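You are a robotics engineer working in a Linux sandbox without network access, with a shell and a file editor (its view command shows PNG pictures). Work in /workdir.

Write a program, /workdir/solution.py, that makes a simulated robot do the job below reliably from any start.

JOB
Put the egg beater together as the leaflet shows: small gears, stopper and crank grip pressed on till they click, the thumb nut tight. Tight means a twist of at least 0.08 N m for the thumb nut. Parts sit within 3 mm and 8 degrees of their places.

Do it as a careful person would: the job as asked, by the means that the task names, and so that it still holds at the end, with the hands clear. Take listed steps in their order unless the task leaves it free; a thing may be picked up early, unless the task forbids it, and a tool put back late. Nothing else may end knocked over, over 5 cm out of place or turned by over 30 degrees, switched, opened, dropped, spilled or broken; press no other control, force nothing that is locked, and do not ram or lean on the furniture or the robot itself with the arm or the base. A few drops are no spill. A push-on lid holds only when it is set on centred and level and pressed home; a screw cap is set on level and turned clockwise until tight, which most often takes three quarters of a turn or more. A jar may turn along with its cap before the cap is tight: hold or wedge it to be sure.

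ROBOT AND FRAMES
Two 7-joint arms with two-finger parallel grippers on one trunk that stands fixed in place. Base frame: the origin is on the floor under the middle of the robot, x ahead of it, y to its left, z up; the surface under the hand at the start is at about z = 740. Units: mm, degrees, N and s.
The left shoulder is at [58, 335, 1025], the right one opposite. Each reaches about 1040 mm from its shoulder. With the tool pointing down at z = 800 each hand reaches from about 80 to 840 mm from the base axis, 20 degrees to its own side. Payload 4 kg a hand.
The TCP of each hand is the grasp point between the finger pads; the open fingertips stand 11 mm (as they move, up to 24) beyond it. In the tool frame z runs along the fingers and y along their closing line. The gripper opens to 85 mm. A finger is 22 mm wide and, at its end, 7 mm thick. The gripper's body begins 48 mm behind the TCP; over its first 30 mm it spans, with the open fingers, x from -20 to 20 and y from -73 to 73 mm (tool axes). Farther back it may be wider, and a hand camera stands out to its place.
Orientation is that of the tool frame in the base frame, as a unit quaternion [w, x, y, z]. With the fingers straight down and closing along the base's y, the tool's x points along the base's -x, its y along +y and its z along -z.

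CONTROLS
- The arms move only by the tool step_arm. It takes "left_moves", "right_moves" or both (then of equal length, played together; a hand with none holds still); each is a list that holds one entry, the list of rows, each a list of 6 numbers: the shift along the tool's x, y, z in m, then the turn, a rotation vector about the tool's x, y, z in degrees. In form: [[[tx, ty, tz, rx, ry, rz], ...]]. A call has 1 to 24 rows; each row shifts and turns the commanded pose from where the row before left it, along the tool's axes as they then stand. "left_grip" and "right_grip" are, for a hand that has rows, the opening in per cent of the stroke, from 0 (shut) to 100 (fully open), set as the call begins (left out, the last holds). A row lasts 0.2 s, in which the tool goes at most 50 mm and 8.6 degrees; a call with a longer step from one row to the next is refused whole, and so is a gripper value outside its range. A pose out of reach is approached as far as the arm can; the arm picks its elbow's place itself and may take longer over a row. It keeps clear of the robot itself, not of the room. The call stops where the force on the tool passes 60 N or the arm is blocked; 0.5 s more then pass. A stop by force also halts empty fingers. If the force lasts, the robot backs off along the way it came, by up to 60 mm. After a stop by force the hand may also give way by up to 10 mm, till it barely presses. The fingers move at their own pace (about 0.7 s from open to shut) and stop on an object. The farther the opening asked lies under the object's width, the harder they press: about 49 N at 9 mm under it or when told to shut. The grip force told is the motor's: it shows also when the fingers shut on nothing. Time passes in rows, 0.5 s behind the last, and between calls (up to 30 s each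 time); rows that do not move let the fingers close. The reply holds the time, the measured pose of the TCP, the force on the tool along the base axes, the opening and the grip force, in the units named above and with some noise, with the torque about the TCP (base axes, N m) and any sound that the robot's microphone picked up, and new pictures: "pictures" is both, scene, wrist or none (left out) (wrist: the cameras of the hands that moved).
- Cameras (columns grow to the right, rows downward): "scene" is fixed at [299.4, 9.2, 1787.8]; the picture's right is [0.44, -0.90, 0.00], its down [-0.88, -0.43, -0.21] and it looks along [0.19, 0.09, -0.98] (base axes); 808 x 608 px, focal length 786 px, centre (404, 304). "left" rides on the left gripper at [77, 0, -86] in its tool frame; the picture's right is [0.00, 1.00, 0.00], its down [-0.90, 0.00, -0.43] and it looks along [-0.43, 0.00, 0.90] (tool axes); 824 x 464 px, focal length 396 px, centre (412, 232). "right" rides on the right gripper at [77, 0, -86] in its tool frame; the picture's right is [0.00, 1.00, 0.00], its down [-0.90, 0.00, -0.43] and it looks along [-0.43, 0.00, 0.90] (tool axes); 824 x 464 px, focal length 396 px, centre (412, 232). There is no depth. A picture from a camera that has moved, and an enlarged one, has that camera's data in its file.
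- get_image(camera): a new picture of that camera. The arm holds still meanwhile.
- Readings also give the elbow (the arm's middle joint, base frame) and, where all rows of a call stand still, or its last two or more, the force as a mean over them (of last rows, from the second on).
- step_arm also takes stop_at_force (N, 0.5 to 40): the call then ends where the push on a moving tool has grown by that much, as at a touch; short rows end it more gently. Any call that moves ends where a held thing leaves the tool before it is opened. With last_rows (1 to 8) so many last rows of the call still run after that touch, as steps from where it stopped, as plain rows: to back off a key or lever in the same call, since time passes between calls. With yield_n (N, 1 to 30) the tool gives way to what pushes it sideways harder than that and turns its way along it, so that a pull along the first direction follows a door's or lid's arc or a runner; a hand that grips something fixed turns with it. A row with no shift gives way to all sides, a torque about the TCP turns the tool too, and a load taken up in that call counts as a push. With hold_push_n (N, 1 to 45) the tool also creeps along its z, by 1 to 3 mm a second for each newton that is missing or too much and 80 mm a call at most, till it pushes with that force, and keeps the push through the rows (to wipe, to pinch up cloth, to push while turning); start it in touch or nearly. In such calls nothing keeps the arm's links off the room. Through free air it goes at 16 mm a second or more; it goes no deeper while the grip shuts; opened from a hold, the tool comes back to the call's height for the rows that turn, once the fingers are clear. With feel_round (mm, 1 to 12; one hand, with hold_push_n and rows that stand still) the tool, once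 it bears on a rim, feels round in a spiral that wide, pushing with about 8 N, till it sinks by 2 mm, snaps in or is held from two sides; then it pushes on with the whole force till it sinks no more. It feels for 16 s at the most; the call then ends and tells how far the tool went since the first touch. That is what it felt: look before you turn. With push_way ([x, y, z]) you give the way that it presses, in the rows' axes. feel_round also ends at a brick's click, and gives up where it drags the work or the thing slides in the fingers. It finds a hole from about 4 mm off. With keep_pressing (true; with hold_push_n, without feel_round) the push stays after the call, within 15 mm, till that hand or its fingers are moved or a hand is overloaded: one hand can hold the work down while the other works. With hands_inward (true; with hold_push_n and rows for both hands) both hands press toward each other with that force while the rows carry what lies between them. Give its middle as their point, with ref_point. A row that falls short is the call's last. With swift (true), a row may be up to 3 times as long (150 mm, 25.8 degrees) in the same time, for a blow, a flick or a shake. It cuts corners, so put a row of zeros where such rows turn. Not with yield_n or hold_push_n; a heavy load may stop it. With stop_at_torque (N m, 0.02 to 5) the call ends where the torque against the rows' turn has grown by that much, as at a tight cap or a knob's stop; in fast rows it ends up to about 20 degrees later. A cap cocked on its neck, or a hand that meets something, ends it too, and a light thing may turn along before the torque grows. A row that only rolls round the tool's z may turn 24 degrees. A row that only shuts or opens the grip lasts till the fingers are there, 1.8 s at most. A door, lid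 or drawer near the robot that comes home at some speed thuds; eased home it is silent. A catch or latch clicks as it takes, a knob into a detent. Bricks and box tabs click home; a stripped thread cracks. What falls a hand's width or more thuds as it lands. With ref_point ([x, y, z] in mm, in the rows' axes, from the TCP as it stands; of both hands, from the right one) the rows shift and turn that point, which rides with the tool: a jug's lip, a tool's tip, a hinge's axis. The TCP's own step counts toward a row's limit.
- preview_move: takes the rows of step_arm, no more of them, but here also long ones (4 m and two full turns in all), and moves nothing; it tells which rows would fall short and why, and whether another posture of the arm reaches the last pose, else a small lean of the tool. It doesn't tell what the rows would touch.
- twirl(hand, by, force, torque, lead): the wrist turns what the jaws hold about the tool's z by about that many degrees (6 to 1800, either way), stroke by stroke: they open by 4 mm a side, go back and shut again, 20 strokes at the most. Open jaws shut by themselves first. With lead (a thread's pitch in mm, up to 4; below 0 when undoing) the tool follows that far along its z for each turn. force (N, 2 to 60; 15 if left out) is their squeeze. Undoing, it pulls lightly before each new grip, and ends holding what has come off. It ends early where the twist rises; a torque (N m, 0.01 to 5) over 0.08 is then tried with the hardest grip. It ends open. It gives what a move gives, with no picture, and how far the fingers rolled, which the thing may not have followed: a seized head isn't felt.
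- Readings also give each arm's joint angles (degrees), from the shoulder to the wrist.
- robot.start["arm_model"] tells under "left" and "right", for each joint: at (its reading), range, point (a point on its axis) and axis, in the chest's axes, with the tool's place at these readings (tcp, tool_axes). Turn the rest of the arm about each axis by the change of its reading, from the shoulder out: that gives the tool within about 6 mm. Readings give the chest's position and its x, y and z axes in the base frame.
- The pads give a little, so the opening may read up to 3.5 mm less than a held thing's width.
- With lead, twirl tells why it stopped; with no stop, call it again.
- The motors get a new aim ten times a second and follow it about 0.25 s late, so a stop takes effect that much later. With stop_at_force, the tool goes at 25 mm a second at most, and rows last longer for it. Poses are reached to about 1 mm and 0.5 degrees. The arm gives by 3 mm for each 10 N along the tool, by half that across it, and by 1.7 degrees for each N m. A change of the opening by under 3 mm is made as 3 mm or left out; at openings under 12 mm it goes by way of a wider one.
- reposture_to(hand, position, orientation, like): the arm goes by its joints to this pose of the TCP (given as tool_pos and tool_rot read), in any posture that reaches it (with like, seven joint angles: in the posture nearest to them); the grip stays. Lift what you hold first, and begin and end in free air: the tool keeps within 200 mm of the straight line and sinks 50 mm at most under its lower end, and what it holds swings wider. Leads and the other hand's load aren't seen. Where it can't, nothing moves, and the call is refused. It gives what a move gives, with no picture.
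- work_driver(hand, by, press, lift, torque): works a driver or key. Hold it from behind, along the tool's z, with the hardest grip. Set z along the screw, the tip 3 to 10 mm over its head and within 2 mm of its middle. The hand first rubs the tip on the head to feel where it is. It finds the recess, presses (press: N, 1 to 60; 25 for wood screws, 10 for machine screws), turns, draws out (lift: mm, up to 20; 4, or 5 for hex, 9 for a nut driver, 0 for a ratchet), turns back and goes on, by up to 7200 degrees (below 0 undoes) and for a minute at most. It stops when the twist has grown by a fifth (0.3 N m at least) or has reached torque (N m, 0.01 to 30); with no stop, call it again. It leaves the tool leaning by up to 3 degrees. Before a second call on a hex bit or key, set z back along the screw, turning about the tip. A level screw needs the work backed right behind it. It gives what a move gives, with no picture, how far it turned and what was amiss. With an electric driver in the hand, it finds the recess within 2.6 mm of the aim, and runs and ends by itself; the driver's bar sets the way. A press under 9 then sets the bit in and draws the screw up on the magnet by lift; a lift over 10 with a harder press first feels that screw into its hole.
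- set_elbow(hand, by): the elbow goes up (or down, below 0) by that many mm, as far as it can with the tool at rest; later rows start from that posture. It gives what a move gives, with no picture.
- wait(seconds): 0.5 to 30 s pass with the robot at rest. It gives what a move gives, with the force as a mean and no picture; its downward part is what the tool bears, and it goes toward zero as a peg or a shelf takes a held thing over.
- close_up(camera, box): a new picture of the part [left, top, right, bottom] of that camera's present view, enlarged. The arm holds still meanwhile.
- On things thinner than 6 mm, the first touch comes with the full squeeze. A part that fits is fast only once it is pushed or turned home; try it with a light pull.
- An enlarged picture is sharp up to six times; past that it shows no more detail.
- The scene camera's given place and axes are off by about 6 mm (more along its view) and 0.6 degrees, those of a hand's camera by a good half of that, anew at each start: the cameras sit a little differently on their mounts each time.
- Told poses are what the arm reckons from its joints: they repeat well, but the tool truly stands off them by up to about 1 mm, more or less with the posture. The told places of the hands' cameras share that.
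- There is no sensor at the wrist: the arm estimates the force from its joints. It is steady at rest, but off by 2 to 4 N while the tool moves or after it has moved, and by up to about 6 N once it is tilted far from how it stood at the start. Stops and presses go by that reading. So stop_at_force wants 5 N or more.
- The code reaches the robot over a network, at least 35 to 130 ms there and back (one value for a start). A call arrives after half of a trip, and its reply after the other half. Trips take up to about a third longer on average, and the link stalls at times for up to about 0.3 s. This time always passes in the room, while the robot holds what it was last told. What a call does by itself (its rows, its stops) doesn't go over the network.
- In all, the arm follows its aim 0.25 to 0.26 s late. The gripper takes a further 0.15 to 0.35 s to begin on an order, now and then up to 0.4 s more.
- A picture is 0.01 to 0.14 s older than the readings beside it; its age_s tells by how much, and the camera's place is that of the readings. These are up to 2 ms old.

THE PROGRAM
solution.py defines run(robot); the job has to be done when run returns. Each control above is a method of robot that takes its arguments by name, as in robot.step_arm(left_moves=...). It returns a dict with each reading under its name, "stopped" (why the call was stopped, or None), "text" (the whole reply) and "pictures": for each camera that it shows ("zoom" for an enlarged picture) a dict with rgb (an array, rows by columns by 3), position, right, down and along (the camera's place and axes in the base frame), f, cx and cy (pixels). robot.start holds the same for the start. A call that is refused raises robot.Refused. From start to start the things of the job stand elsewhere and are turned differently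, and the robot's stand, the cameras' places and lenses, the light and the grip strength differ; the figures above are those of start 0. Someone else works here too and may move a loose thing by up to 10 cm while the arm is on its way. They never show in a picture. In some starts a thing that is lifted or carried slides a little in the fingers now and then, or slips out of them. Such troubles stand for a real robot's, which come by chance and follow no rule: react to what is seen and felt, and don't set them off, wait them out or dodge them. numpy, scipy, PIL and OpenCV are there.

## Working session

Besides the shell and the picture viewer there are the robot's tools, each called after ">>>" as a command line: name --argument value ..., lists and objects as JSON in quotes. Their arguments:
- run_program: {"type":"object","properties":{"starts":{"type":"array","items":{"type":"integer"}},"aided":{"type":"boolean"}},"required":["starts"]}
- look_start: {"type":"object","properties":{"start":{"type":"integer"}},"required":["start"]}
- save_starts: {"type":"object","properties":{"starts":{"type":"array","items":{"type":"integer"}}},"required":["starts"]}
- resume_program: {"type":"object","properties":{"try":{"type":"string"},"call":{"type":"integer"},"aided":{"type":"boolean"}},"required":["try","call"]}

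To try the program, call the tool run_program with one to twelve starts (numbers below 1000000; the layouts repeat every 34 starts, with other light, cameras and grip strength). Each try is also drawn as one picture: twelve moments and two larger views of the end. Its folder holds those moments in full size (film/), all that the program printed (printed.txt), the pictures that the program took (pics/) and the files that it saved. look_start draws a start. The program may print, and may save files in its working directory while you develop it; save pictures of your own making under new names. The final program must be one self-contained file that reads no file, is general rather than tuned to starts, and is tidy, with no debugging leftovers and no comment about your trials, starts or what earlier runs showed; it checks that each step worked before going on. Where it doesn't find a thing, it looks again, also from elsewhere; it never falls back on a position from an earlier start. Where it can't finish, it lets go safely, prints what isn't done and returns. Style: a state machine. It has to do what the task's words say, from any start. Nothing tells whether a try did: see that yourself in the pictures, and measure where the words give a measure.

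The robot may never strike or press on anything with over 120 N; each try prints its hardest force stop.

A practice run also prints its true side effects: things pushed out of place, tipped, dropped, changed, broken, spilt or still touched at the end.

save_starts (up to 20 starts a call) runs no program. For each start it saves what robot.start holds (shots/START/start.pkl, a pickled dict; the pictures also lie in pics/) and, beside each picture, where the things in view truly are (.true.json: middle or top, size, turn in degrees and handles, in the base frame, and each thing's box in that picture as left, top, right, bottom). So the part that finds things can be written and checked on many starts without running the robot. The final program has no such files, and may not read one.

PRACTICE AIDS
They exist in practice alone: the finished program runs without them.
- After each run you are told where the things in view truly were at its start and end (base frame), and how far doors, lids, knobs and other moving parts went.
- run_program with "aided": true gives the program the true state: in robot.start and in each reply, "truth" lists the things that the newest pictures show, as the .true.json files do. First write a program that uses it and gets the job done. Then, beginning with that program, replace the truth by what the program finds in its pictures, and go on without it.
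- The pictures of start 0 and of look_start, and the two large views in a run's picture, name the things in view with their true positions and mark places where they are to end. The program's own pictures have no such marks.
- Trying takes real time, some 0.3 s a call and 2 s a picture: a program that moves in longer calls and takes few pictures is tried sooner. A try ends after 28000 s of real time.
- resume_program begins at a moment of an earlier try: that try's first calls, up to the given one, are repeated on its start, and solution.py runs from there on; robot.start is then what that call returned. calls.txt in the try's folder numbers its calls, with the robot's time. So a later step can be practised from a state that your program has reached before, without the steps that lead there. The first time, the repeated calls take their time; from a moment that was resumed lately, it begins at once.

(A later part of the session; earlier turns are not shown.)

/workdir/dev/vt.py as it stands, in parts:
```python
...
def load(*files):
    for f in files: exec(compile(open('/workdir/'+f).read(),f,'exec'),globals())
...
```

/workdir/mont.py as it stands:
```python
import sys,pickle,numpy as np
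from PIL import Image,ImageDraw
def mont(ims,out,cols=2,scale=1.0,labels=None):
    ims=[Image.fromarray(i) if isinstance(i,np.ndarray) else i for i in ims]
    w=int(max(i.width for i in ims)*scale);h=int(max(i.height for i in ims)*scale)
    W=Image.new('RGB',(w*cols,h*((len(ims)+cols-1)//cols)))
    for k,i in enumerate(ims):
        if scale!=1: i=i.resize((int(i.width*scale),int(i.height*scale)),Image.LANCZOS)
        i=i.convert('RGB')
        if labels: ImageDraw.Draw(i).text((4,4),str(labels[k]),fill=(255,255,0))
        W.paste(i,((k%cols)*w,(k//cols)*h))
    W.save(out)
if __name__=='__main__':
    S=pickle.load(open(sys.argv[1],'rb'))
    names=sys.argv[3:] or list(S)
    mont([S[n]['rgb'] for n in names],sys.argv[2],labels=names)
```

```bash
cd /workdir && cmp solution.py v/final_2.py && echo same; ls runs/047_start340/pics | grep png | tr '\n' ' '; ls runs/047_start340/film
```

```text
same
000_left.png 000_right.png 000_scene.png 009_left.png 012_left.png 016_left.png 019_left.png 023_left.png 030_right.png 034_right.png 037_right.png 041_right.png 045_right.png 048_right.png 052_right.png 055_right.png 061_right.png 065_right.png 071_left.png 074_left.png 078_left.png 081_left.png 085_left.png 091_left.png 094_left.png 098_zoom.png 1002_right.png 1005_right.png 1009_zoom.png 1012_zoom.png 1017_left.png 101_zoom.png 1020_left.png 1023_left.png 1028_right.png 1031_right.png 1034_right.png 1037_zoom.png 1040_zoom.png 1043_zoom.png 1048_zoom.png 1054_zoom.png 105_zoom.png 1062_right.png 1065_right.png 1072_left.png 1075_left.png 1078_left.png 1083_right.png 1086_right.png 1089_right.png 108_zoom.png 1092_zoom.png 1095_zoom.png 1100_left.png 1103_left.png 1106_left.png 1112_right.png 1115_right.png 1118_right.png 1123_zoom.png 1126_zoom.png 1129_left.png 1132_left.png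 1135_left.png 1141_right.png 1144_right.png 1147_right.png 114_zoom.png 1150_zoom.png 1155_zoom.png 1159_zoom.png 1162_zoom.png 1165_zoom.png 118_zoom.png 121_zoom.png 125_zoom.png 128_zoom.png 131_zoom.png 137_zoom.png 140_zoom.png 144_left.png 147_zoom.png 155_zoom.png 171_right.png 174_right.png 177_right.png 181_right.png 186_zoom.png 190_zoom.png 196_zoom.png 203_zoom.png 214_zoom.png 218_zoom.png 221_zoom.png 224_zoom.png 232_right.png 235_right.png 242_left.png 245_left.png 248_left.png 254_right.png 257_right.png 261_right.png 264_zoom.png 267_zoom.png 273_left.png 276_left.png 279_left.png 284_right.png 287_right.png 290_right.png 296_zoom.png 299_zoom.png 302_left.png 305_left.png 309_left.png 314_right.png 317_right.png 320_right.png 324_zoom.png 329_zoom.png 332_zoom.png 338_zoom.png 341_zoom.png 358_right.png 361_right.png 368_left.png 371_left.png 374_left.png 380_right.png 383_right.png 386_right.png 389_zoom.png 392_zoom.png 395_zoom.png 398_zoom.png 405_left.png 408_left.png 411_left.png 416_right.png 419_right.png 422_right.png 426_zoom.png 429_zoom.png 434_left.png 437_left.png 440_left.png 445_right.png 448_right.png 452_right.png 455_zoom.png 458_zoom.png 461_zoom.png 464_zoom.png 470_zoom.png 478_right.png 481_right.png 488_left.png 491_left.png 495_left.png 500_right.png 503_right.png 506_right.png 509_zoom.png 512_zoom.png 517_left.png 521_left.png 524_left.png 530_right.png 533_right.png 536_right.png 539_zoom.png 542_zoom.png 548_left.png 551_left.png 554_left.png 559_right.png 562_right.png 565_right.png 568_zoom.png 571_zoom.png 574_zoom.png 578_zoom.png 581_zoom.png 590_right.png 593_right.png 600_left.png 603_left.png 606_left.png 612_right.png 615_right.png 618_right.png 621_zoom.png 624_zoom.png 630_left.png 633_left.png 636_left.png 641_right.png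 645_right.png 648_right.png 651_zoom.png 654_zoom.png 660_left.png 663_left.png 666_left.png 671_right.png 674_right.png 678_right.png 681_zoom.png 684_zoom.png 687_zoom.png 690_zoom.png 693_zoom.png 701_right.png 704_right.png 712_left.png 715_left.png 718_left.png 723_right.png 726_right.png 729_right.png 732_zoom.png 735_zoom.png 738_zoom.png 741_zoom.png 746_left.png 750_left.png 753_left.png 758_right.png 761_right.png 764_right.png 767_zoom.png 770_zoom.png 776_left.png 779_left.png 782_left.png 787_right.png 790_right.png 794_right.png 799_zoom.png 804_zoom.png 812_zoom.png 815_zoom.png 820_zoom.png 828_right.png 831_right.png 839_left.png 842_left.png 845_left.png 850_right.png 853_right.png 856_right.png 859_zoom.png 862_zoom.png 865_zoom.png 868_zoom.png 874_left.png 877_left.png 880_left.png 885_right.png 888_right.png 891_right.png 894_zoom.png 897_zoom.png 903_left.png 906_left.png 909_left.png 914_right.png 918_right.png 921_right.png 924_zoom.png 927_zoom.png 930_zoom.png 933_zoom.png 938_zoom.png 947_right.png 950_right.png 959_left.png 962_left.png 965_left.png 970_right.png 973_right.png 976_right.png 979_zoom.png 982_zoom.png 988_left.png 991_left.png 994_left.png 999_right.png 00_0s.png
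01_62s.png
02_103s.png
03_209s.png
04_295s.png
05_465s.png
06_655s.png
07_951s.png
08_1118s.png
09_1378s.png
10_1612s.png
11_1913s.png
```

View /workdir/runs/047_start340/film.png

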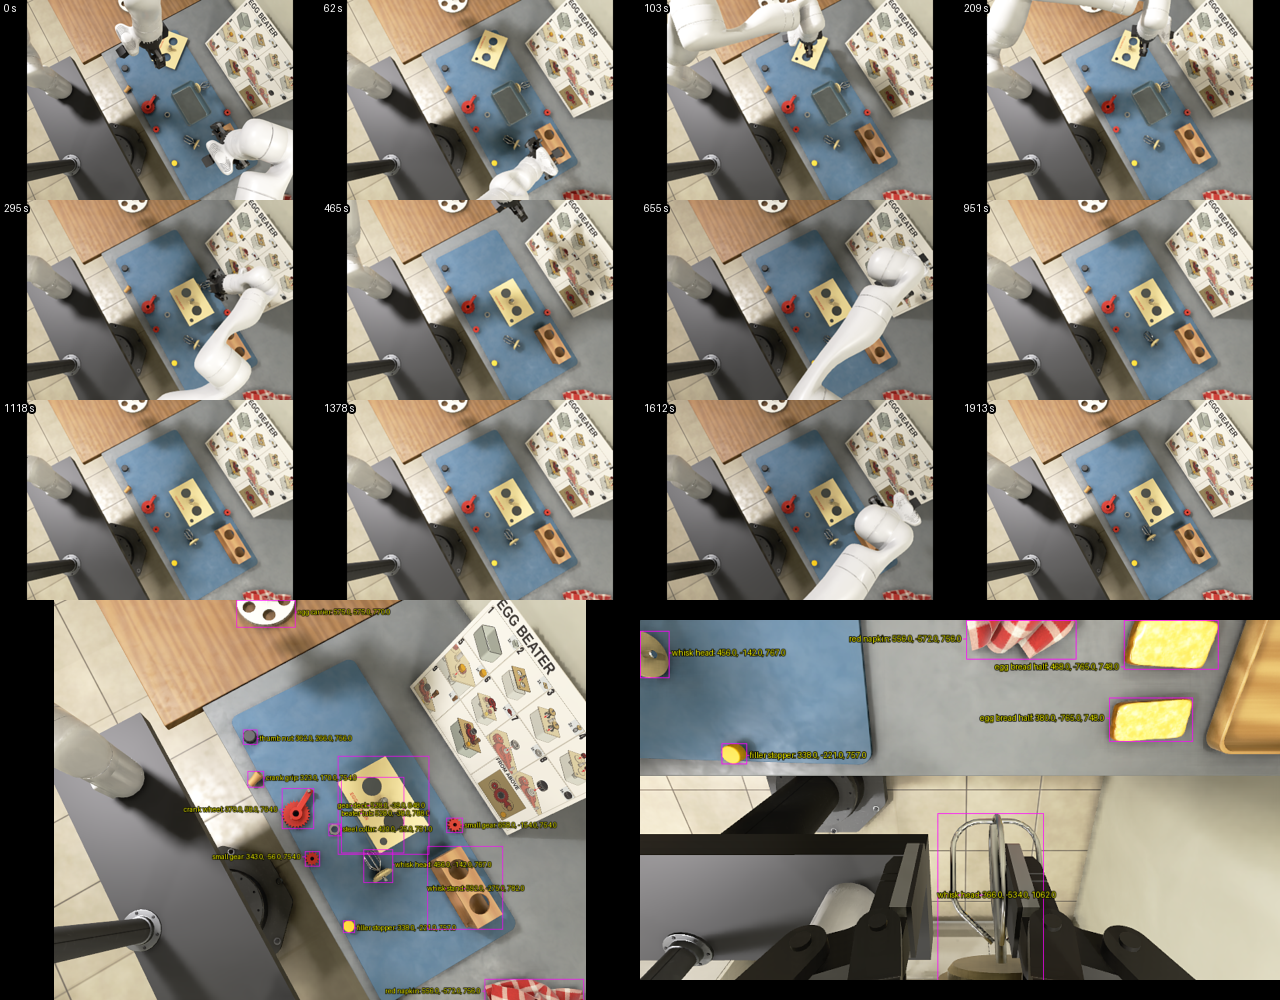

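```bash
cd /workdir && python3 - <<'E'
import sys,json; sys.path.insert(0,'/workdir')
from mont import mont
from PIL import Image
P='/workdir/runs/047_start340/pics/'
n=['186_zoom','190_zoom','196_zoom','203_zoom','214_zoom','218_zoom','221_zoom','224_zoom','232_right','235_right','254_right','264_zoom']
ims=[]
for k in n:
    i=Image.open(P+k+'.png').convert('RGB'); i.thumbnail((520,390)); ims.append(i)
    print(k,json.load(open(P+k+'.json'))['position'])
mont(ims,'/workdir/v/b.png',3,1.0,n)
E
sed -n 155,225p runs/047_start340/calls.txt | tr '\n' ';'
```

```text
186_zoom [674.8, 96.9, 954.2]
190_zoom [623.0, -51.0, 975.7]
196_zoom [728.9, -61.3, 888.1]
203_zoom [522.1, 62.6, 874.9]
214_zoom [659.4, 171.5, 955.5]
218_zoom [551.3, 65.5, 956.0]
221_zoom [605.4, 80.1, 954.4]
224_zoom [458.2, 119.6, 955.2]
232_right [610.8, -181.5, 1140.6]
235_right [380.7, -119.9, 1140.5]
254_right [518.7, -208.1, 1153.4]
264_zoom [564.7, -281.1, 975.2]
155 265.7 s get_image;156 266.4 s preview_move;157 270.1 s step_arm;158 270.2 s preview_move;159 275.9 s step_arm;160 276.1 s close_up;161 276.4 s preview_move;162 279.8 s step_arm;163 279.9 s close_up;164 284.9 s preview_move;165 289.8 s step_arm;166 290.0 s preview_move;167 295.0 s step_arm;168 295.1 s close_up;169 296.3 s step_arm;170 298.5 s step_arm;171 299.7 s step_arm;172 301.3 s step_arm;173 301.4 s preview_move;174 305.4 s step_arm;175 305.5 s close_up;176 311.4 s step_arm;177 313.2 s step_arm;178 315.1 s step_arm;179 316.5 s step_arm;180 318.1 s step_arm;181 318.5 s preview_move;182 323.5 s step_arm;183 323.6 s preview_move;184 327.1 s step_arm;185 327.2 s close_up;186 327.6 s preview_move;187 330.4 s step_arm;188 330.6 s close_up;189 332.8 s preview_move;190 334.2 s step_arm;191 334.4 s close_up;192 334.8 s preview_move;193 337.6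 s step_arm;194 337.7 s close_up;195 340.7 s step_arm;196 342.3 s step_arm;197 342.6 s preview_move;198 348.0 s step_arm;199 348.1 s preview_move;200 352.1 s step_arm;201 352.2 s get_image;202 352.6 s preview_move;203 356.0 s step_arm;204 356.1 s get_image;205 357.1 s preview_move;206 362.5 s step_arm;207 363.9 s step_arm;208 364.0 s preview_move;209 367.9 s step_arm;210 368.1 s get_image;211 368.3 s preview_move;212 370.8 s step_arm;213 370.9 s get_image;214 371.1 s preview_move;215 373.7 s step_arm;216 373.8 s get_image;217 374.0 s preview_move;218 378.2 s step_arm;219 381.6 s reposture_to;220 381.8 s preview_move;221 384.6 s step_arm;222 384.7 s get_image;223 384.9 s preview_move;224 386.8 s step_arm;225 386.9 s get_image;
```

View /workdir/v/b.png

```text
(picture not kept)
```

```bash
cd /workdir && cat src/90_assembly.py | sed -n 1,420p
```

```text
# ---------------------------------------------------------------------------
# The state machine
# ---------------------------------------------------------------------------

class Assembly:
    """Each state is a method that returns the next one; trouble in any of them leads to recover."""

    HOVER = 9.0
    MOST_SETBACKS = 8
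    PROBES = np.vstack([np.zeros(3), ring(1.0, 0.0, 6), np.zeros(3), ring(2.0, 0.0, 12)])
    ROUND = 7
    TURN = 120
    STEADYING_FORCE = 10.0

    def __init__(self, robot):
        self.robot = robot
        self.world = World()
        self.arms = [Arm(robot, side, self.world) for side in ("left", "right")]
        self.arms[0].partner, self.arms[1].partner = self.arms[::-1]
        self.lookout = Lookout(self.world, self.arms)
        self.work = Work(self.world, self.lookout)
        self.step = self.work.steps[1]
        self.calibrated = self.relaying = self.on_the_work = self.deck_just_found = self.looked_over = False
        self.plan = self.goal = self.trouble = None
        self.twins, self.probes, self.views, self.doubts = [], [], [], []
        self.crank_settings = 0

    def run(self):
        self.go_on(self.survey)

    def go_on(self, state):
        while state is not None:
            try:
                state = state()
            except (Trouble, self.robot.Refused) as trouble:
                self.trouble = trouble
                state = self.recover

    @property
    def part(self):
        return self.step.part

    @property
    def arm(self):
        return self.plan.arm

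    # Getting to know the table

    def survey(self):
        self.lookout.survey()
        self.work.step_for(TUB).part = self.world.the(TUB)
        return self.calibrate

    def calibrate(self):
        for arm in self.arms[::-1]:
            self.lookout.calibrate(arm)
        self.calibrated = True
        return self.take_stock

    def look_afresh(self):
        self.work.find()
        return self.search_table if self.part in self.world.things else self.search_seat

    def search_seat(self):
        """A part that has been lost may have come to lie in its place."""
        step = self.step
        step.part, self.twins = Thing(step.kind, self.work.seat(step).raised(step.rest)), []
        if not self.lookout.inspect(step.part, 20.0):
            return self.search_table
        self.world.things.append(step.part)
        return self.judge

    def search_table(self):
        self.lookout.look_afresh(self.part)
        return self.take_stock

    def take_stock(self):
        self.lookout.take_stock([step.kind for step in self.work.steps if not step.done])
        return self.next_step

    # Fetching a part

    def next_step(self):
        self.step, self.on_the_work = next((step for step in self.work.steps if not step.done), None), False
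        if self.step is None:
            return self.look_it_over
        seat = self.work.seat(self.step)
        loose = self.world.loose(self.step.kind)
        if not loose:
            raise Trouble(f"no loose {self.step.kind.name} is to be seen")
        self.step.part, *self.twins = sorted(loose, key=lambda thing: thing.pose.distance(seat))
        return self.locate

    def locate(self):
        if not (self.lookout.inspect(self.part, 8.0) or self.lookout.inspect(self.part, 35.0)):
            raise Trouble(f"the {self.part.kind.name} is not where it was")
        return self.judge if self.work.has_caught(self.step) else self.choose_grasp

    def target(self):
        step, work, rise = self.step, self.work, self.step.entry + self.HOVER
        if step.kind is DECK:
            work.face_tub()
            return Target(work.seat(step), step.period, rise)
        marks = work.base.pose.apply(DECK.shape.points)
        if work.hangs_in_hole(step):
            return Target(work.seat(step, self.part.pose), 360, rise, marks)
        return Target(work.seat(step), step.period, rise, marks)

    def choose_grasp(self):
        step, planner = self.step, Planner(self.part, self.arms, self.step.grasps_tried)
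        self.part.pose, self.on_the_work = planner.pose, False
        target = self.target()
        direct, relay = planner.to(target), None
        if direct is None or (direct.cost > 7.0 and not self.relaying):
            relay = planner.by_way_of_mat(target, np.inf if direct is None else direct.cost - 1.0)
        if direct is None and relay is None:
            if not self.twins:
                raise Trouble(f"the {step.kind.name} cannot be taken as it lies")
            step.part = self.twins.pop(0)
            return self.locate
        self.plan, self.relaying = relay or direct, relay is not None
        return self.sight_tub if step.kind is DECK and not self.relaying else self.pick

    def sight_tub(self):
        """Measure the tub with the arm that will bring the deck, which then hides it."""
        arm, tub = self.arm, self.work.base
        arm.travel((self.plan.goal @ self.plan.holding).raised(50.0), opening=STROKE)
        pose, merit = fit_closely(tub.shape, tub.pose, [arm.look()], 5.0, LEVEL, self.world.screens(tub.middle))
        if merit > PLAIN:
            tub.pose = pose
        elif self.world.shelf(self.part.pose.p) is None:
            raise Trouble("the tub is not where it was")
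        return self.pick

    def pick(self):
        arm, plan, part = self.arm, self.plan, self.part
        tool = part.pose @ plan.taking
        self.step.grasps_tried.append((arm, tool))
        arm.travel(backed(tool, STAND_OFF), [tool, tool.shifted(plan.way_out * STAND_OFF)], plan.grasp.opening)
        view, screens = arm.look(part.middle, part.shape.radius + 6.0), self.world.screens(part.middle, (part,))
        pose, merit = fit_closely(part.shape, part.pose, [view], 3.0, across(view, part.pose), screens, 4)
        if merit > 0.4:
            part.pose, tool = pose, pose @ plan.taking
        elif self.world.shows(part, view.camera.p) > 0.6:
            raise Trouble(f"the {part.kind.name} is not where it was")

        arm.go([backed(tool, 22.0)], 12.0)
        for _ in range(2):
            if arm.tool.distance(tool) > 1.2:
                arm.touch(tool, 3.0, 9.0)
        if arm.tool.distance(tool) > 2.5:
            raise Trouble(f"the fingers met something on their way to the {part.kind.name}")
        arm.set_gap(0.0)
        if not plan.grasp.hold.fills(arm.gap):
            raise Trouble(f"the fingers missed the {part.kind.name}")

        error = arm.tool.inverse() @ tool
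        arm.load = Thing(part.kind, plan.holding.inverse().shifted(error.p * (1.0, 0.0, 1.0)))
        self.world.things.remove(part)
        if self.step.fastening and self.work.offset(self.step)[0] < 6.0 and self.world.shelf(part.pose.p):
            if self.is_engaged():
                return self.leave_in_place
        if self.work.hangs_in_hole(self.step):
            upright = self.work.seat(self.step, part.pose) @ arm.load.pose.inverse()
            arm.go([upright.raised(10.0), upright.raised(STAND_OFF)], 4.0)
        else:
            arm.go([arm.tool.shifted(plan.way_out * STAND_OFF)], 10.0)
        self.probes = list(self.PROBES[:self.ROUND] if part.kind is DECK else self.PROBES)
        return self.lay_down if self.relaying else self.carry

    # Handling the held part

    def require_hold(self):
        if not self.plan.grasp.hold.fills(self.arm.gap):
            raise Trouble(f"the {self.part.kind.name} has slipped out of the fingers")

    def measure_load(self):
        """See how the part sits in the fingers; the picture, if it shows there."""
        arm, part = self.arm, self.part
        self.require_hold()
        part.pose = arm.tool @ arm.load.pose
        view = arm.look(part.middle - UP * 8.0, part.shape.radius + 14.0)
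        pose, merit = fit_held(part.shape, part.pose, view)
        if merit < 0.4:
            return None
        part.pose, arm.load.pose = pose, arm.tool.inverse() @ pose
        return view

    def height(self):
        """How far the held part is above its goal."""
        return float((self.arm.tool @ self.arm.load.pose).p[2] - self.goal.p[2])

    def lower(self, tool, height, stride):
        """Lower the held part, pushing on past light touches, till it is nearly down at a height."""
        for force in (8.0, 8.0, 12.0):
            touched = self.arm.touch(tool, stride, force)
            self.require_hold()
            if not touched or self.height() < height + 1.3:
                return

    def is_engaged(self):
        """Lift the held part a little. If the deck comes along, the part has taken hold, and is set back."""
        arm, low = self.arm, self.arm.tool
        arm.go([low.raised(4.0)], 4.0)
        self.part.pose = arm.tool @ arm.load.pose
        self.step.engaged = self.work.has_risen(arm.look(), self.part)
        if self.step.engaged:
            arm.touch(low, 1.2, 8.0)
        return self.step.engaged

    def let_go(self):
        arm = self.arm
        self.part.pose, arm.load = arm.tool @ arm.load.pose, None
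        self.world.things.append(self.part)
        arm.set_gap(self.plan.grasp.hold.width + PLAY)
        arm.withdraw()

    def lay_down(self):
        """Lay the part on the mat, to take it anew."""
        arm, self.goal = self.arm, self.plan.goal
        tool = self.goal @ arm.load.pose.inverse()
        arm.travel(tool.raised(25.0), [tool])
        self.measure_load()
        self.lower((self.goal @ arm.load.pose.inverse()).raised(-15.0), 0.0, 2.0)
        self.let_go()
        return self.locate

    # Putting the part in its place

    def carry(self):
        arm = self.arm
        tool = self.work.seat(self.step, self.plan.goal) @ arm.load.pose.inverse()
        arm.travel(tool.raised(self.step.entry + self.HOVER), [tool])
        return self.align

    def align(self):
        """Measure the part and its seat with one camera from one place, so that the arm's errors drop out."""
        arm, step, work = self.arm, self.step, self.work
        near = self.measure_load()
        if near is None:
            raise Trouble(f"the {step.kind.name} does not show in the fingers")
        wide = near if step.kind is DECK else arm.look()
        if not (work.track([wide], held=self.part) or self.deck_just_found):
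            self.count_setback()
            work.find()
            self.deck_just_found = True
            return self.carry
        self.deck_just_found = False
        work.track_host(step, [near if step.host.kind is WHISK else wide])
        self.goal = work.seat(step, self.part.pose)
        tool = self.goal @ arm.load.pose.inverse()
        if self.world.clearance([tool.raised(step.catch / 2)], self.plan.grasp.skin)[0] < 0.0:
            raise Trouble(f"the {step.kind.name} has slid too far in the fingers")
        arm.settle(tool.raised(step.entry + 3.0))
        return self.set_down

    def set_down(self):
        """Lower the part; where it bears on the rim, lift it and try a little to the side."""
        arm, step = self.arm, self.step
        arm.heard_click, over = False, step.mouth + 2.5
        probes, self.probes = self.probes[:self.ROUND], self.probes[self.ROUND:]
        for probe in probes:
            tool = self.goal.shifted(probe * (1.3 + step.play)) @ arm.load.pose.inverse()
            if self.height() > over + 2.0:
                self.lower(tool.raised(over), over, 3.0)
            if self.height() > over + 2.0:
                break
            arm.settle(tool.raised(over))
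            self.lower(tool.raised(step.rest - 4.5), step.rest, 1.2)
            if step.rest - 3.8 < self.height() < step.catch or (step.fastening == "screw" and self.is_engaged()):
                return self.leave_in_place
            arm.go([tool.raised(over)], 4.0)
        if not self.probes:
            raise Trouble(f"the {step.kind.name} does not go into its place")
        return self.sight_crank if step.host.kind is WHEEL else self.carry

    def sight_crank(self):
        """The crank may have been pushed aside, and the held part hides it from above."""
        views = self.lookout.views_round(self.step.host.part)
        self.work.track(views)
        self.work.track_crank(views)
        return self.carry

    def leave_in_place(self):
        self.let_go()
        self.step.engaged |= self.arm.heard_click and self.step.fastening == "press"
        self.on_the_work = True
        return self.check

    def check(self):
        """See where the part has come to lie; look closely if it doesn't seem right."""
        step, part, work = self.step, self.part, self.work
        self.views = views = self.lookout.views_round(part)
        if not work.track(views, part):
            work.find(part)
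            self.views = views = self.lookout.views_round(part)
        if work.rides_on_rim(views, part):
            return self.reseat_deck
        pose, merit = fit_closely(part.shape, part.pose, views, 3.0, FREE, work.screens(part))
        if merit > PLAIN:
            part.pose = pose
        if step.kind is DECK:
            work.track_tub()
        work.track_crank(views, part)
        work.track_host(step, views)
        if merit > PLAIN and (work.has_caught(step) if step.fastening else work.is_home(step)):
            return self.judge
        if step.engaged:
            part.pose = work.seat(step, part.pose).raised(float(np.clip(work.offset(step)[1], 0.0, step.rest)))
        elif not (self.lookout.inspect(part, 20.0) or self.lookout.inspect(part, 55.0)):
            self.on_the_work = False
            raise Trouble(f"the {part.kind.name} is not to be seen in its place")
        return self.judge

    def judge(self):
        """Decide from where the part lies what it needs next."""
        step, work = self.step, self.work
        if step.clicked or (work.is_home(step) and (step.tight or not step.fastening)):
            work.build_in(step)
            return self.review
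        if not (step.fastening and work.has_caught(step)):
            self.count_setback()
            return self.choose_grasp
        self.on_the_work = True
        step.fastenings_tried += 1
        if step.fastenings_tried <= 3:
            return self.press if step.fastening == "press" else self.tighten
        self.doubts.append(step.name)
        work.build_in(step)
        return self.review

    def review(self):
        """A whisk that has been knocked out of its hole has to be put in again."""
        work, self.on_the_work = self.work, False
        for step in work.free_whisks():
            part = step.part
            if fit(part.shape, part.pose, self.views, 2.0, LEVEL, work.screens(part))[1] > PLAIN:
                continue
            found = self.lookout.inspect(part, 25.0)
            if found and work.is_home(step):
                work.build_in(step)
                continue
            step.done = part.built_in = False
            step.setbacks += 1
            if not found:
                self.world.things.remove(part)
        return self.next_step

    @staticmethod
    def reach_first(options, way):
        """Bring the first arm that can to the start of its way; way gives the poses and the opening for an option."""
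        for arm, tool in options[:40:5]:
            with contextlib.suppress(OutOfReach):
                (start, *onward), opening = way(tool)
                arm.travel(start, onward, opening)
                return arm, tool
        raise OutOfReach("no arm reaches the part on the work")

    def press(self):
        """Press the part home with shut fingertips, harder and harder, till it clicks."""
        arm, tool = self.reach_first(plan_presses(self.arms, self.part, self.step.host.part),
                                     lambda pose: ([pose.raised(25.0), pose], 0.0))
        arm.heard_click = False
        arm.go([tool.raised(6.0)], 6.0)
        arm.touch(tool.raised(-2.0), 1.5, 6.0)
        arm.press(further=3.0 * (self.step.fastenings_tried > 1))
        self.step.engaged = arm.heard_click
        arm.set_gap(2 * PLAY)
        arm.go([arm.tool.raised(35.0)], 7.0)
        return self.check

    def tighten(self):
        """Turn the nut down in strokes, bearing on it so that the tub doesn't turn along, till it takes a twist."""
        nut, step, hold = self.part, self.step, NUT.holds[0]
        opening = hold.width + PLAY

        def tool_at(grip, turned):
            return Pose((*self.work.seat(step).p[:2], nut.pose.p[2])).spun(-turned) @ grip

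        arm, grip = self.reach_first(plan_strokes(self.arms, nut, hold, self.TURN), lambda grip: (
            [tool_at(grip, 0).raised(30.0)] + [tool_at(grip, self.TURN * k / 2) for k in range(3)], opening))

        def stroke(start, by, pace, **options):
            """Take the nut, turn it, and tell how far that went and what twist it then bore."""
            poses = [tool_at(grip, start + by * share) for share in np.linspace(0, 1, 1 + math.ceil(by / pace))]
            arm.settle(poses[0])
            arm.set_gap(0.0)
            if not hold.fills(arm.gap):
                raise Trouble("the fingers missed the thumb nut")
            arm.bear_down([row_between(a, b) for a, b in zip(poses, poses[1:])] + [STILL] * 3,
                          self.STEADYING_FORCE, **options)
            went, twist = poses[0].angle(arm.tool), arm.twist
            nut.pose = nut.pose.raised(-min(THREAD_PITCH * went / 360, max(self.work.offset(step)[1], 0.0)))
            arm.set_gap(opening)
            arm.go([tool_at(grip, start + went * share) for share in np.linspace(1, 0, 2 + int(went / 8))])
            return went, twist

        idle_twists = []
        for count in range(round((max(self.work.offset(step)[1], 0.0) / THREAD_PITCH + 2.5) * 360 / self.TURN)):
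            if count % 4 == 0:
                self.work.track([arm.look()], nut)
            went, twist = stroke(0, self.TURN, 8.0, stop_at_torque=0.3)
            if went > self.TURN - 4.0:
                idle_twists.append(twist)
            elif self.work.offset(step)[1] < 2.0:
                least = 0.22 + float(np.median(idle_twists[:8] or [0.0]))
                step.tight = all(stroke(0, 12, 1.0)[1] > least for _ in range(2))
                if step.tight:
                    break
        arm.withdraw()
        return self.check

    def reseat_deck(self):
        """Take the deck by its post, or by the nut on that, and let it down into the tub."""
        work, deck, nut = self.work, self.work.base, self.work.step_for(NUT)
        self.count_setback()
        work.track_tub()
        handle, hold = (nut.part, NUT.holds[0]) if nut.done or nut is self.step else (deck, THREAD_HOLD)
```

```bash
cd /workdir && cat src/40_kit.py src/45_gripper.py
```

```text
# ---------------------------------------------------------------------------
# The kit and what stands round it
# ---------------------------------------------------------------------------

TABLE = 740.0
MAT_THICKNESS = 8.0
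MAT = TABLE + MAT_THICKNESS
MAT_HALF = np.array([170.0, 367.5])
WHISK_X = 44.0
FILLER = (69.0, -40.0)
CRANK_LENGTH = 58.0
DECK_OVER_TUB = 85.0
THREAD_PITCH = 1.25


def mat_shape():
    shape = Shape(180)
    shape.rounded_outline(*MAT_HALF, 20, MAT_THICKNESS, 60)
    shape.block((*-MAT_HALF, 0), (*MAT_HALF, MAT_THICKNESS))
    return shape


def leaflet_shape():
    """The leaflet leans back from its foot, which lies along y."""
    shape = Shape(360)
    corners = [(0, -210, 2.4), (0, 210, 2.4), (150, 210, 262), (150, -210, 262)]
    for a, b in zip(corners, corners[1:] + corners[:1]):
        shape.line(a, b, 40)
    for step in range(12):
        shape.block((12.5 * step - 3, -215, 22 * step), (200, 215, 22 * step + 26), opaque=False)
    return shape


def stand_shape():
    shape = Shape(180)
    shape.outline(rectangle(80, 30), 69, 24)
    shape.outline(rectangle(80, 30), 63.5, 8)
    shape.block((-80, -30, 63.5), (80, 30, 69))
    shape.block((-80, -34, 0), (80, 34, 6))
    for side in (-1, 1):
        shape.bore(21.1, 63.5, 69, (40 * side, 0), 40)
        shape.block((76 * side - 4, -30, 0), (76 * side + 4, 30, 63.5))
    return shape


def tub_shape():
    shape = Shape(180)
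    shape.rounded_outline(85, 55, 15, 78.5, 20)
    shape.rounded_outline(82.6, 52.6, 12.6, 78.5, 20)
    shape.rounded_outline(80, 50, 10, 0.3, 20)
    for side in (-1, 1):
        shape.block((-85, 53.7 * side - 1.3, 0), (85, 53.7 * side + 1.3, 80), opaque=False)
        shape.block((83.7 * side - 1.3, -55, 0), (83.7 * side + 1.3, 55, 80), opaque=False)
    return shape


def plate_shape():
    """The deck's bare plate, which shows whatever is built on it. The origin is the middle of the top face."""
    shape = Shape(360)
    shape.outline(rectangle(87, 60), 0, 24)
    shape.outline(rectangle(87, 60), -4.8, 12)
    shape.block((-87, -60, -4.8), (87, 60, 0))
    return shape


def deck_shape():
    shape = plate_shape()
    shape.block((-80, -50, -11), (80, 50, -4.8), opaque=False)
    for side in (-1, 1):
        shape.bore(21, -4.8, 0, (WHISK_X * side, 0), 40)
    shape.bore(7.9, -4.8, 0, FILLER, 20)
    shape.lathe([(12, 0), (12, 4)], count=24, flank=2)
    shape.lathe([(7, 4), (7, 30.7), (6, 31.7)], count=20, rims=(1, 2), flank=8)
    shape.lathe([(4, 31.7), (4, 40.7), (3, 41.7)], count=12, rims=(2,), flank=3)
    return shape


def whisk_shape(spin_period=0):
    """The origin is under the flange; the stub points along z."""
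    shape = Shape(spin_period)
    shape.lathe([(18.5, -5), (20.35, -3), (20.35, 0), (23.95, 0), (23.95, 3.7)], rims=(0, 1, 3, 4), count=48, flank=2)
    shape.lathe([(4, 3.7), (4, 15), (3, 16)], count=16, rims=(1, 2), flank=6)
    shape.lathe([(1.9, -58), (1.9, -5)], rims=(), flank=20)
    shape.bulk([(6, -62), (13, -54), (13, -26), (11, -19), (6, -10)])
    return shape


def with_gear(shape, z):
    shape.cog(12, 12.05, 15.64, 3.9, 2.35, z, z + 12.4)
    shape.bore(4.4, z, z + 12.4, count=32)
    return shape


def stopper_shape():
    shape = Shape()
    shape.lathe([(5.9, 0), (7.6, 1.7), (7.6, 5), (12, 5), (12, 17), (11, 18)], rims=(0, 1, 3, 4))
    return shape


def wheel_shape():
    """The crank points along x."""
    shape = Shape(360)
    shape.cog(26, 28.17, 31.68, 4.3, 2.3, 0, 10.85)
    shape.lathe([(14.9, 10.85), (14.9, 18.9)], flank=2)
    shape.bore(7.41, 0, 18.9, count=32)
    shape.block((10, -6.7, 14.5), (65.8, 6.7, 18))
    for z in (14.5, 18):
        shape.line((65.8, -6.7, z), (65.8, 6.7, z), 4)
        for y in (-6.7, 6.7):
            shape.line((15, y, z), (65.8, y, z), 12)
    shape.lathe([(4, 18), (4, 31.85), (3, 32.85)], at=(CRANK_LENGTH, 0), count=16, rims=(1, 2), flank=4)
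    return shape


def collar_shape():
    shape = Shape()
    shape.lathe([(12.3, 0), (13, 0.7), (13, 6.35), (12.3, 7.05)], rims=(1, 2), flank=3)
    shape.bore(7.5, 0, 7.05, count=40)
    return shape


def nut_shape():
    shape = Shape()
    shape.lathe([(15.05, 0), (15.05, 13.5), (13.05, 15.5)], flank=3)
    shape.bore(4.5, 0, 13, mouths=(0,))
    return shape


def grip_shape():
    """The bored, narrow end is at the origin."""
    shape = Shape()
    shape.lathe([(8.4, 0), (9.03, 0.65), (9.08, 14.7), (10.3, 23.4), (11.52, 32.1), (9.5, 34.1)],
                rims=(1, 4, 5), count=32, flank=6)
    shape.bore(4.36, 0, 15, mouths=(0,))
    return shape


@dataclass(frozen=True, eq=False)
class Hold:
    """A round stretch of a part that the pads can take; they come along the axis to one of some depths.

    An endwise hold has the pads on the part's two ends instead, and its depths count from the axis.
    """
    width: float
    span: tuple
    depths: tuple
    leans: tuple = tuple(range(-90, 91, 10))
    penalty: float = 0.0
    from_below: bool = False
    endwise: bool = False

    def fills(self, gap):
        return self.width - 7.0 < gap < self.width + 3.0


@dataclass(frozen=True, eq=False)
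class Kind:
    """A sort of thing; rests are the tilts at which it lies by itself on a flat top."""
    name: str
    shape: Shape
    colours: str = ""
    rests: tuple = (0,)
    holds: tuple = ()


def end_hold(low, high, depths=(5, 1.5, -2)):
    return Hold(round(high - low), (low, high), depths, penalty=2.0, endwise=True)


SLIGHT = tuple(range(-40, 41, 10))
THREAD_HOLD = Hold(8, (32, 41), (33,))
LOW_WHISK_HOLDS = (Hold(48, (0, 3.7), (-5,), penalty=3.0),
                   Hold(48, (0, 3.7), (8.5,), penalty=3.0, from_below=True),
                   Hold(26, (-50, -26), (-26, -36), (-90, -75, -60, 60, 75, 90), 2.5, from_below=True))

MAT_KIND = Kind("mat", mat_shape())
LEAFLET = Kind("leaflet", leaflet_shape())
STAND = Kind("whisk stand", stand_shape())
TUB = Kind("tub", tub_shape())
PLATE = Kind("deck plate", plate_shape())
DECK = Kind("deck", deck_shape(), "wood", (0,), (Hold(14, (4, 30), (8,), SLIGHT),))
WHISK = Kind("whisk", whisk_shape(), "wood", (79,),
             (Hold(8, (4, 15), (5.2,)), *LOW_WHISK_HOLDS, end_hold(-5, 3.7, (-13.5,))))
GEAR = Kind("small gear", with_gear(Shape(30), 0), "red", (0,), (Hold(31, (0, 12), (2, 5)),))
GEARED_WHISK = Kind("whisk with its gear", with_gear(whisk_shape(30), 4), "wood red", (79, 130),
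                    (Hold(31, (4, 16), (6, 9)), *LOW_WHISK_HOLDS))
WHISKS = (WHISK, GEARED_WHISK)
STOPPER = Kind("stopper", stopper_shape(), "yellow", (0, 90),
               (Hold(24, (5, 17), (6.6, 10)), Hold(24, (5, 17), (16, 13, 21), penalty=1.0, from_below=True),
                end_hold(0, 18)))
WHEEL = Kind("crank wheel", wheel_shape(), "red", (0,),
             (Hold(30, (11, 19), (12.2,), SLIGHT), Hold(63, (0, 11), (2.5, 5), SLIGHT, 0.6)))
COLLAR = Kind("collar", collar_shape(), "grey", (0,), (Hold(26, (0.7, 6.4), (1.3, 2.6)),))
NUT = Kind("thumb nut", nut_shape(), "grey", (0, 90),
           (Hold(30, (0, 13.5), (3, 6)), Hold(30, (0, 13.5), (12, 9, 18), penalty=1.0, from_below=True),
            end_hold(0, 15.5)))
GRIP = Kind("crank grip", grip_shape(), "wood", (86, 0),
            (Hold(23, (28, 32), (16, 21)), Hold(23, (20, 28), (32.5,), penalty=1.0, from_below=True), end_hold(0, 34)))


@dataclass(eq=False)
class Thing:
    kind: Kind
    pose: Pose
    built_in: bool = False

    @property
    def shape(self):
        return self.kind.shape

    @property
    def hull(self):
        return self.pose.apply(self.shape.hull)

    @property
    def pieces(self):
        return [self.pose.apply(piece) for piece in self.shape.pieces]

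    @property
    def middle(self):
        return self.pose.apply(self.shape.middle)


# ---------------------------------------------------------------------------
# The gripper (tool frame)
# ---------------------------------------------------------------------------

STROKE = 85.0
PAD_WIDTH = 22.0
WRIST_TO_TCP = 309.0
FINGERS_DOWN = np.diag([-1.0, 1.0, -1.0])
CAMERA_IN_TOOL = Pose((77.0, 0.0, -86.0), frame((-0.4314, 0.0, 0.9021), (0.0, 1.0, 0.0)))


def fingertip(gap):
    """How far the fingertips stand beyond the TCP; they swing on links."""
    link = 57.15
    return 24.4 - link + math.sqrt(link ** 2 - (gap / 2 - 5.7) ** 2)


@functools.lru_cache(maxsize=64)
def finger_blocks(gap, play=0.0):
    """Boxes round both fingers, from their tips back to the knuckles, as they open from gap by play."""
    inner, outer, tip = gap / 2, (gap + play) / 2, fingertip(gap)
    knuckle = float(np.interp(gap + play, (0.0, 34.0, STROKE), (63.0, 68.0, 75.0)))
    one = [((-11, inner, tip - 7), (11, outer + 7.5, tip)),
           ((-11, inner, tip - 38), (11, outer + 13, tip - 7)),
           ((-14, inner + 1, tip - 42), (14, outer + 22, tip - 27)),
           ((-20, inner - 2, tip - 62), (20, outer + 33, tip - 39)),
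           ((-20, 0, -60), (20, (outer + 33 + knuckle) / 2, tip - 58)),
           ((-22, 0, -98), (22, knuckle, -48))]
    other = [((low[0], -high[1], low[2]), (high[0], -low[1], high[2])) for low, high in one]
    return np.array(one + other, float)


def behind_fingers(eye, points, gap):
    """Whether the fingers are between an eye and each of some points."""
    rays = points - eye + 1e-9
    a, b = np.transpose(finger_blocks(gap) - eye, (1, 2, 0))[..., None] / rays.T[:, None]
    enter, leave = np.minimum(a, b).max(axis=0), np.maximum(a, b).min(axis=0)
    return ((enter < leave) & (enter < 1.0) & (leave > 0.0)).any(axis=0)


@functools.lru_cache(maxsize=None)
def gripper_skin(gap, play=0.0, inset=0.0):
    """Points all over the gripper, its camera and the wrist, whose outlines are drawn wide unless they are inset."""
    parts = [box_skin(low + inset, high - inset, 4.5 if high[0] < 12 else 11.0)
             for low, high in finger_blocks(gap, play)]
    housings = [((35, -16, -145), (100, 16, -83)), ((-59, -22, -127), (-30, 22, -83)),
                ((-40, -50, -172), (82, 50, -141))]
    parts += [box_skin(np.add(low, inset), np.subtract(high, inset), 14.0) for low, high in housings]
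    parts += [ring(40.0 - inset, z, 16) for z in (-88, -104, -122)]
    parts += [ring(50.0 - inset, z, 12) for z in range(-190, -380, -30)]
    return np.vstack(parts)
```

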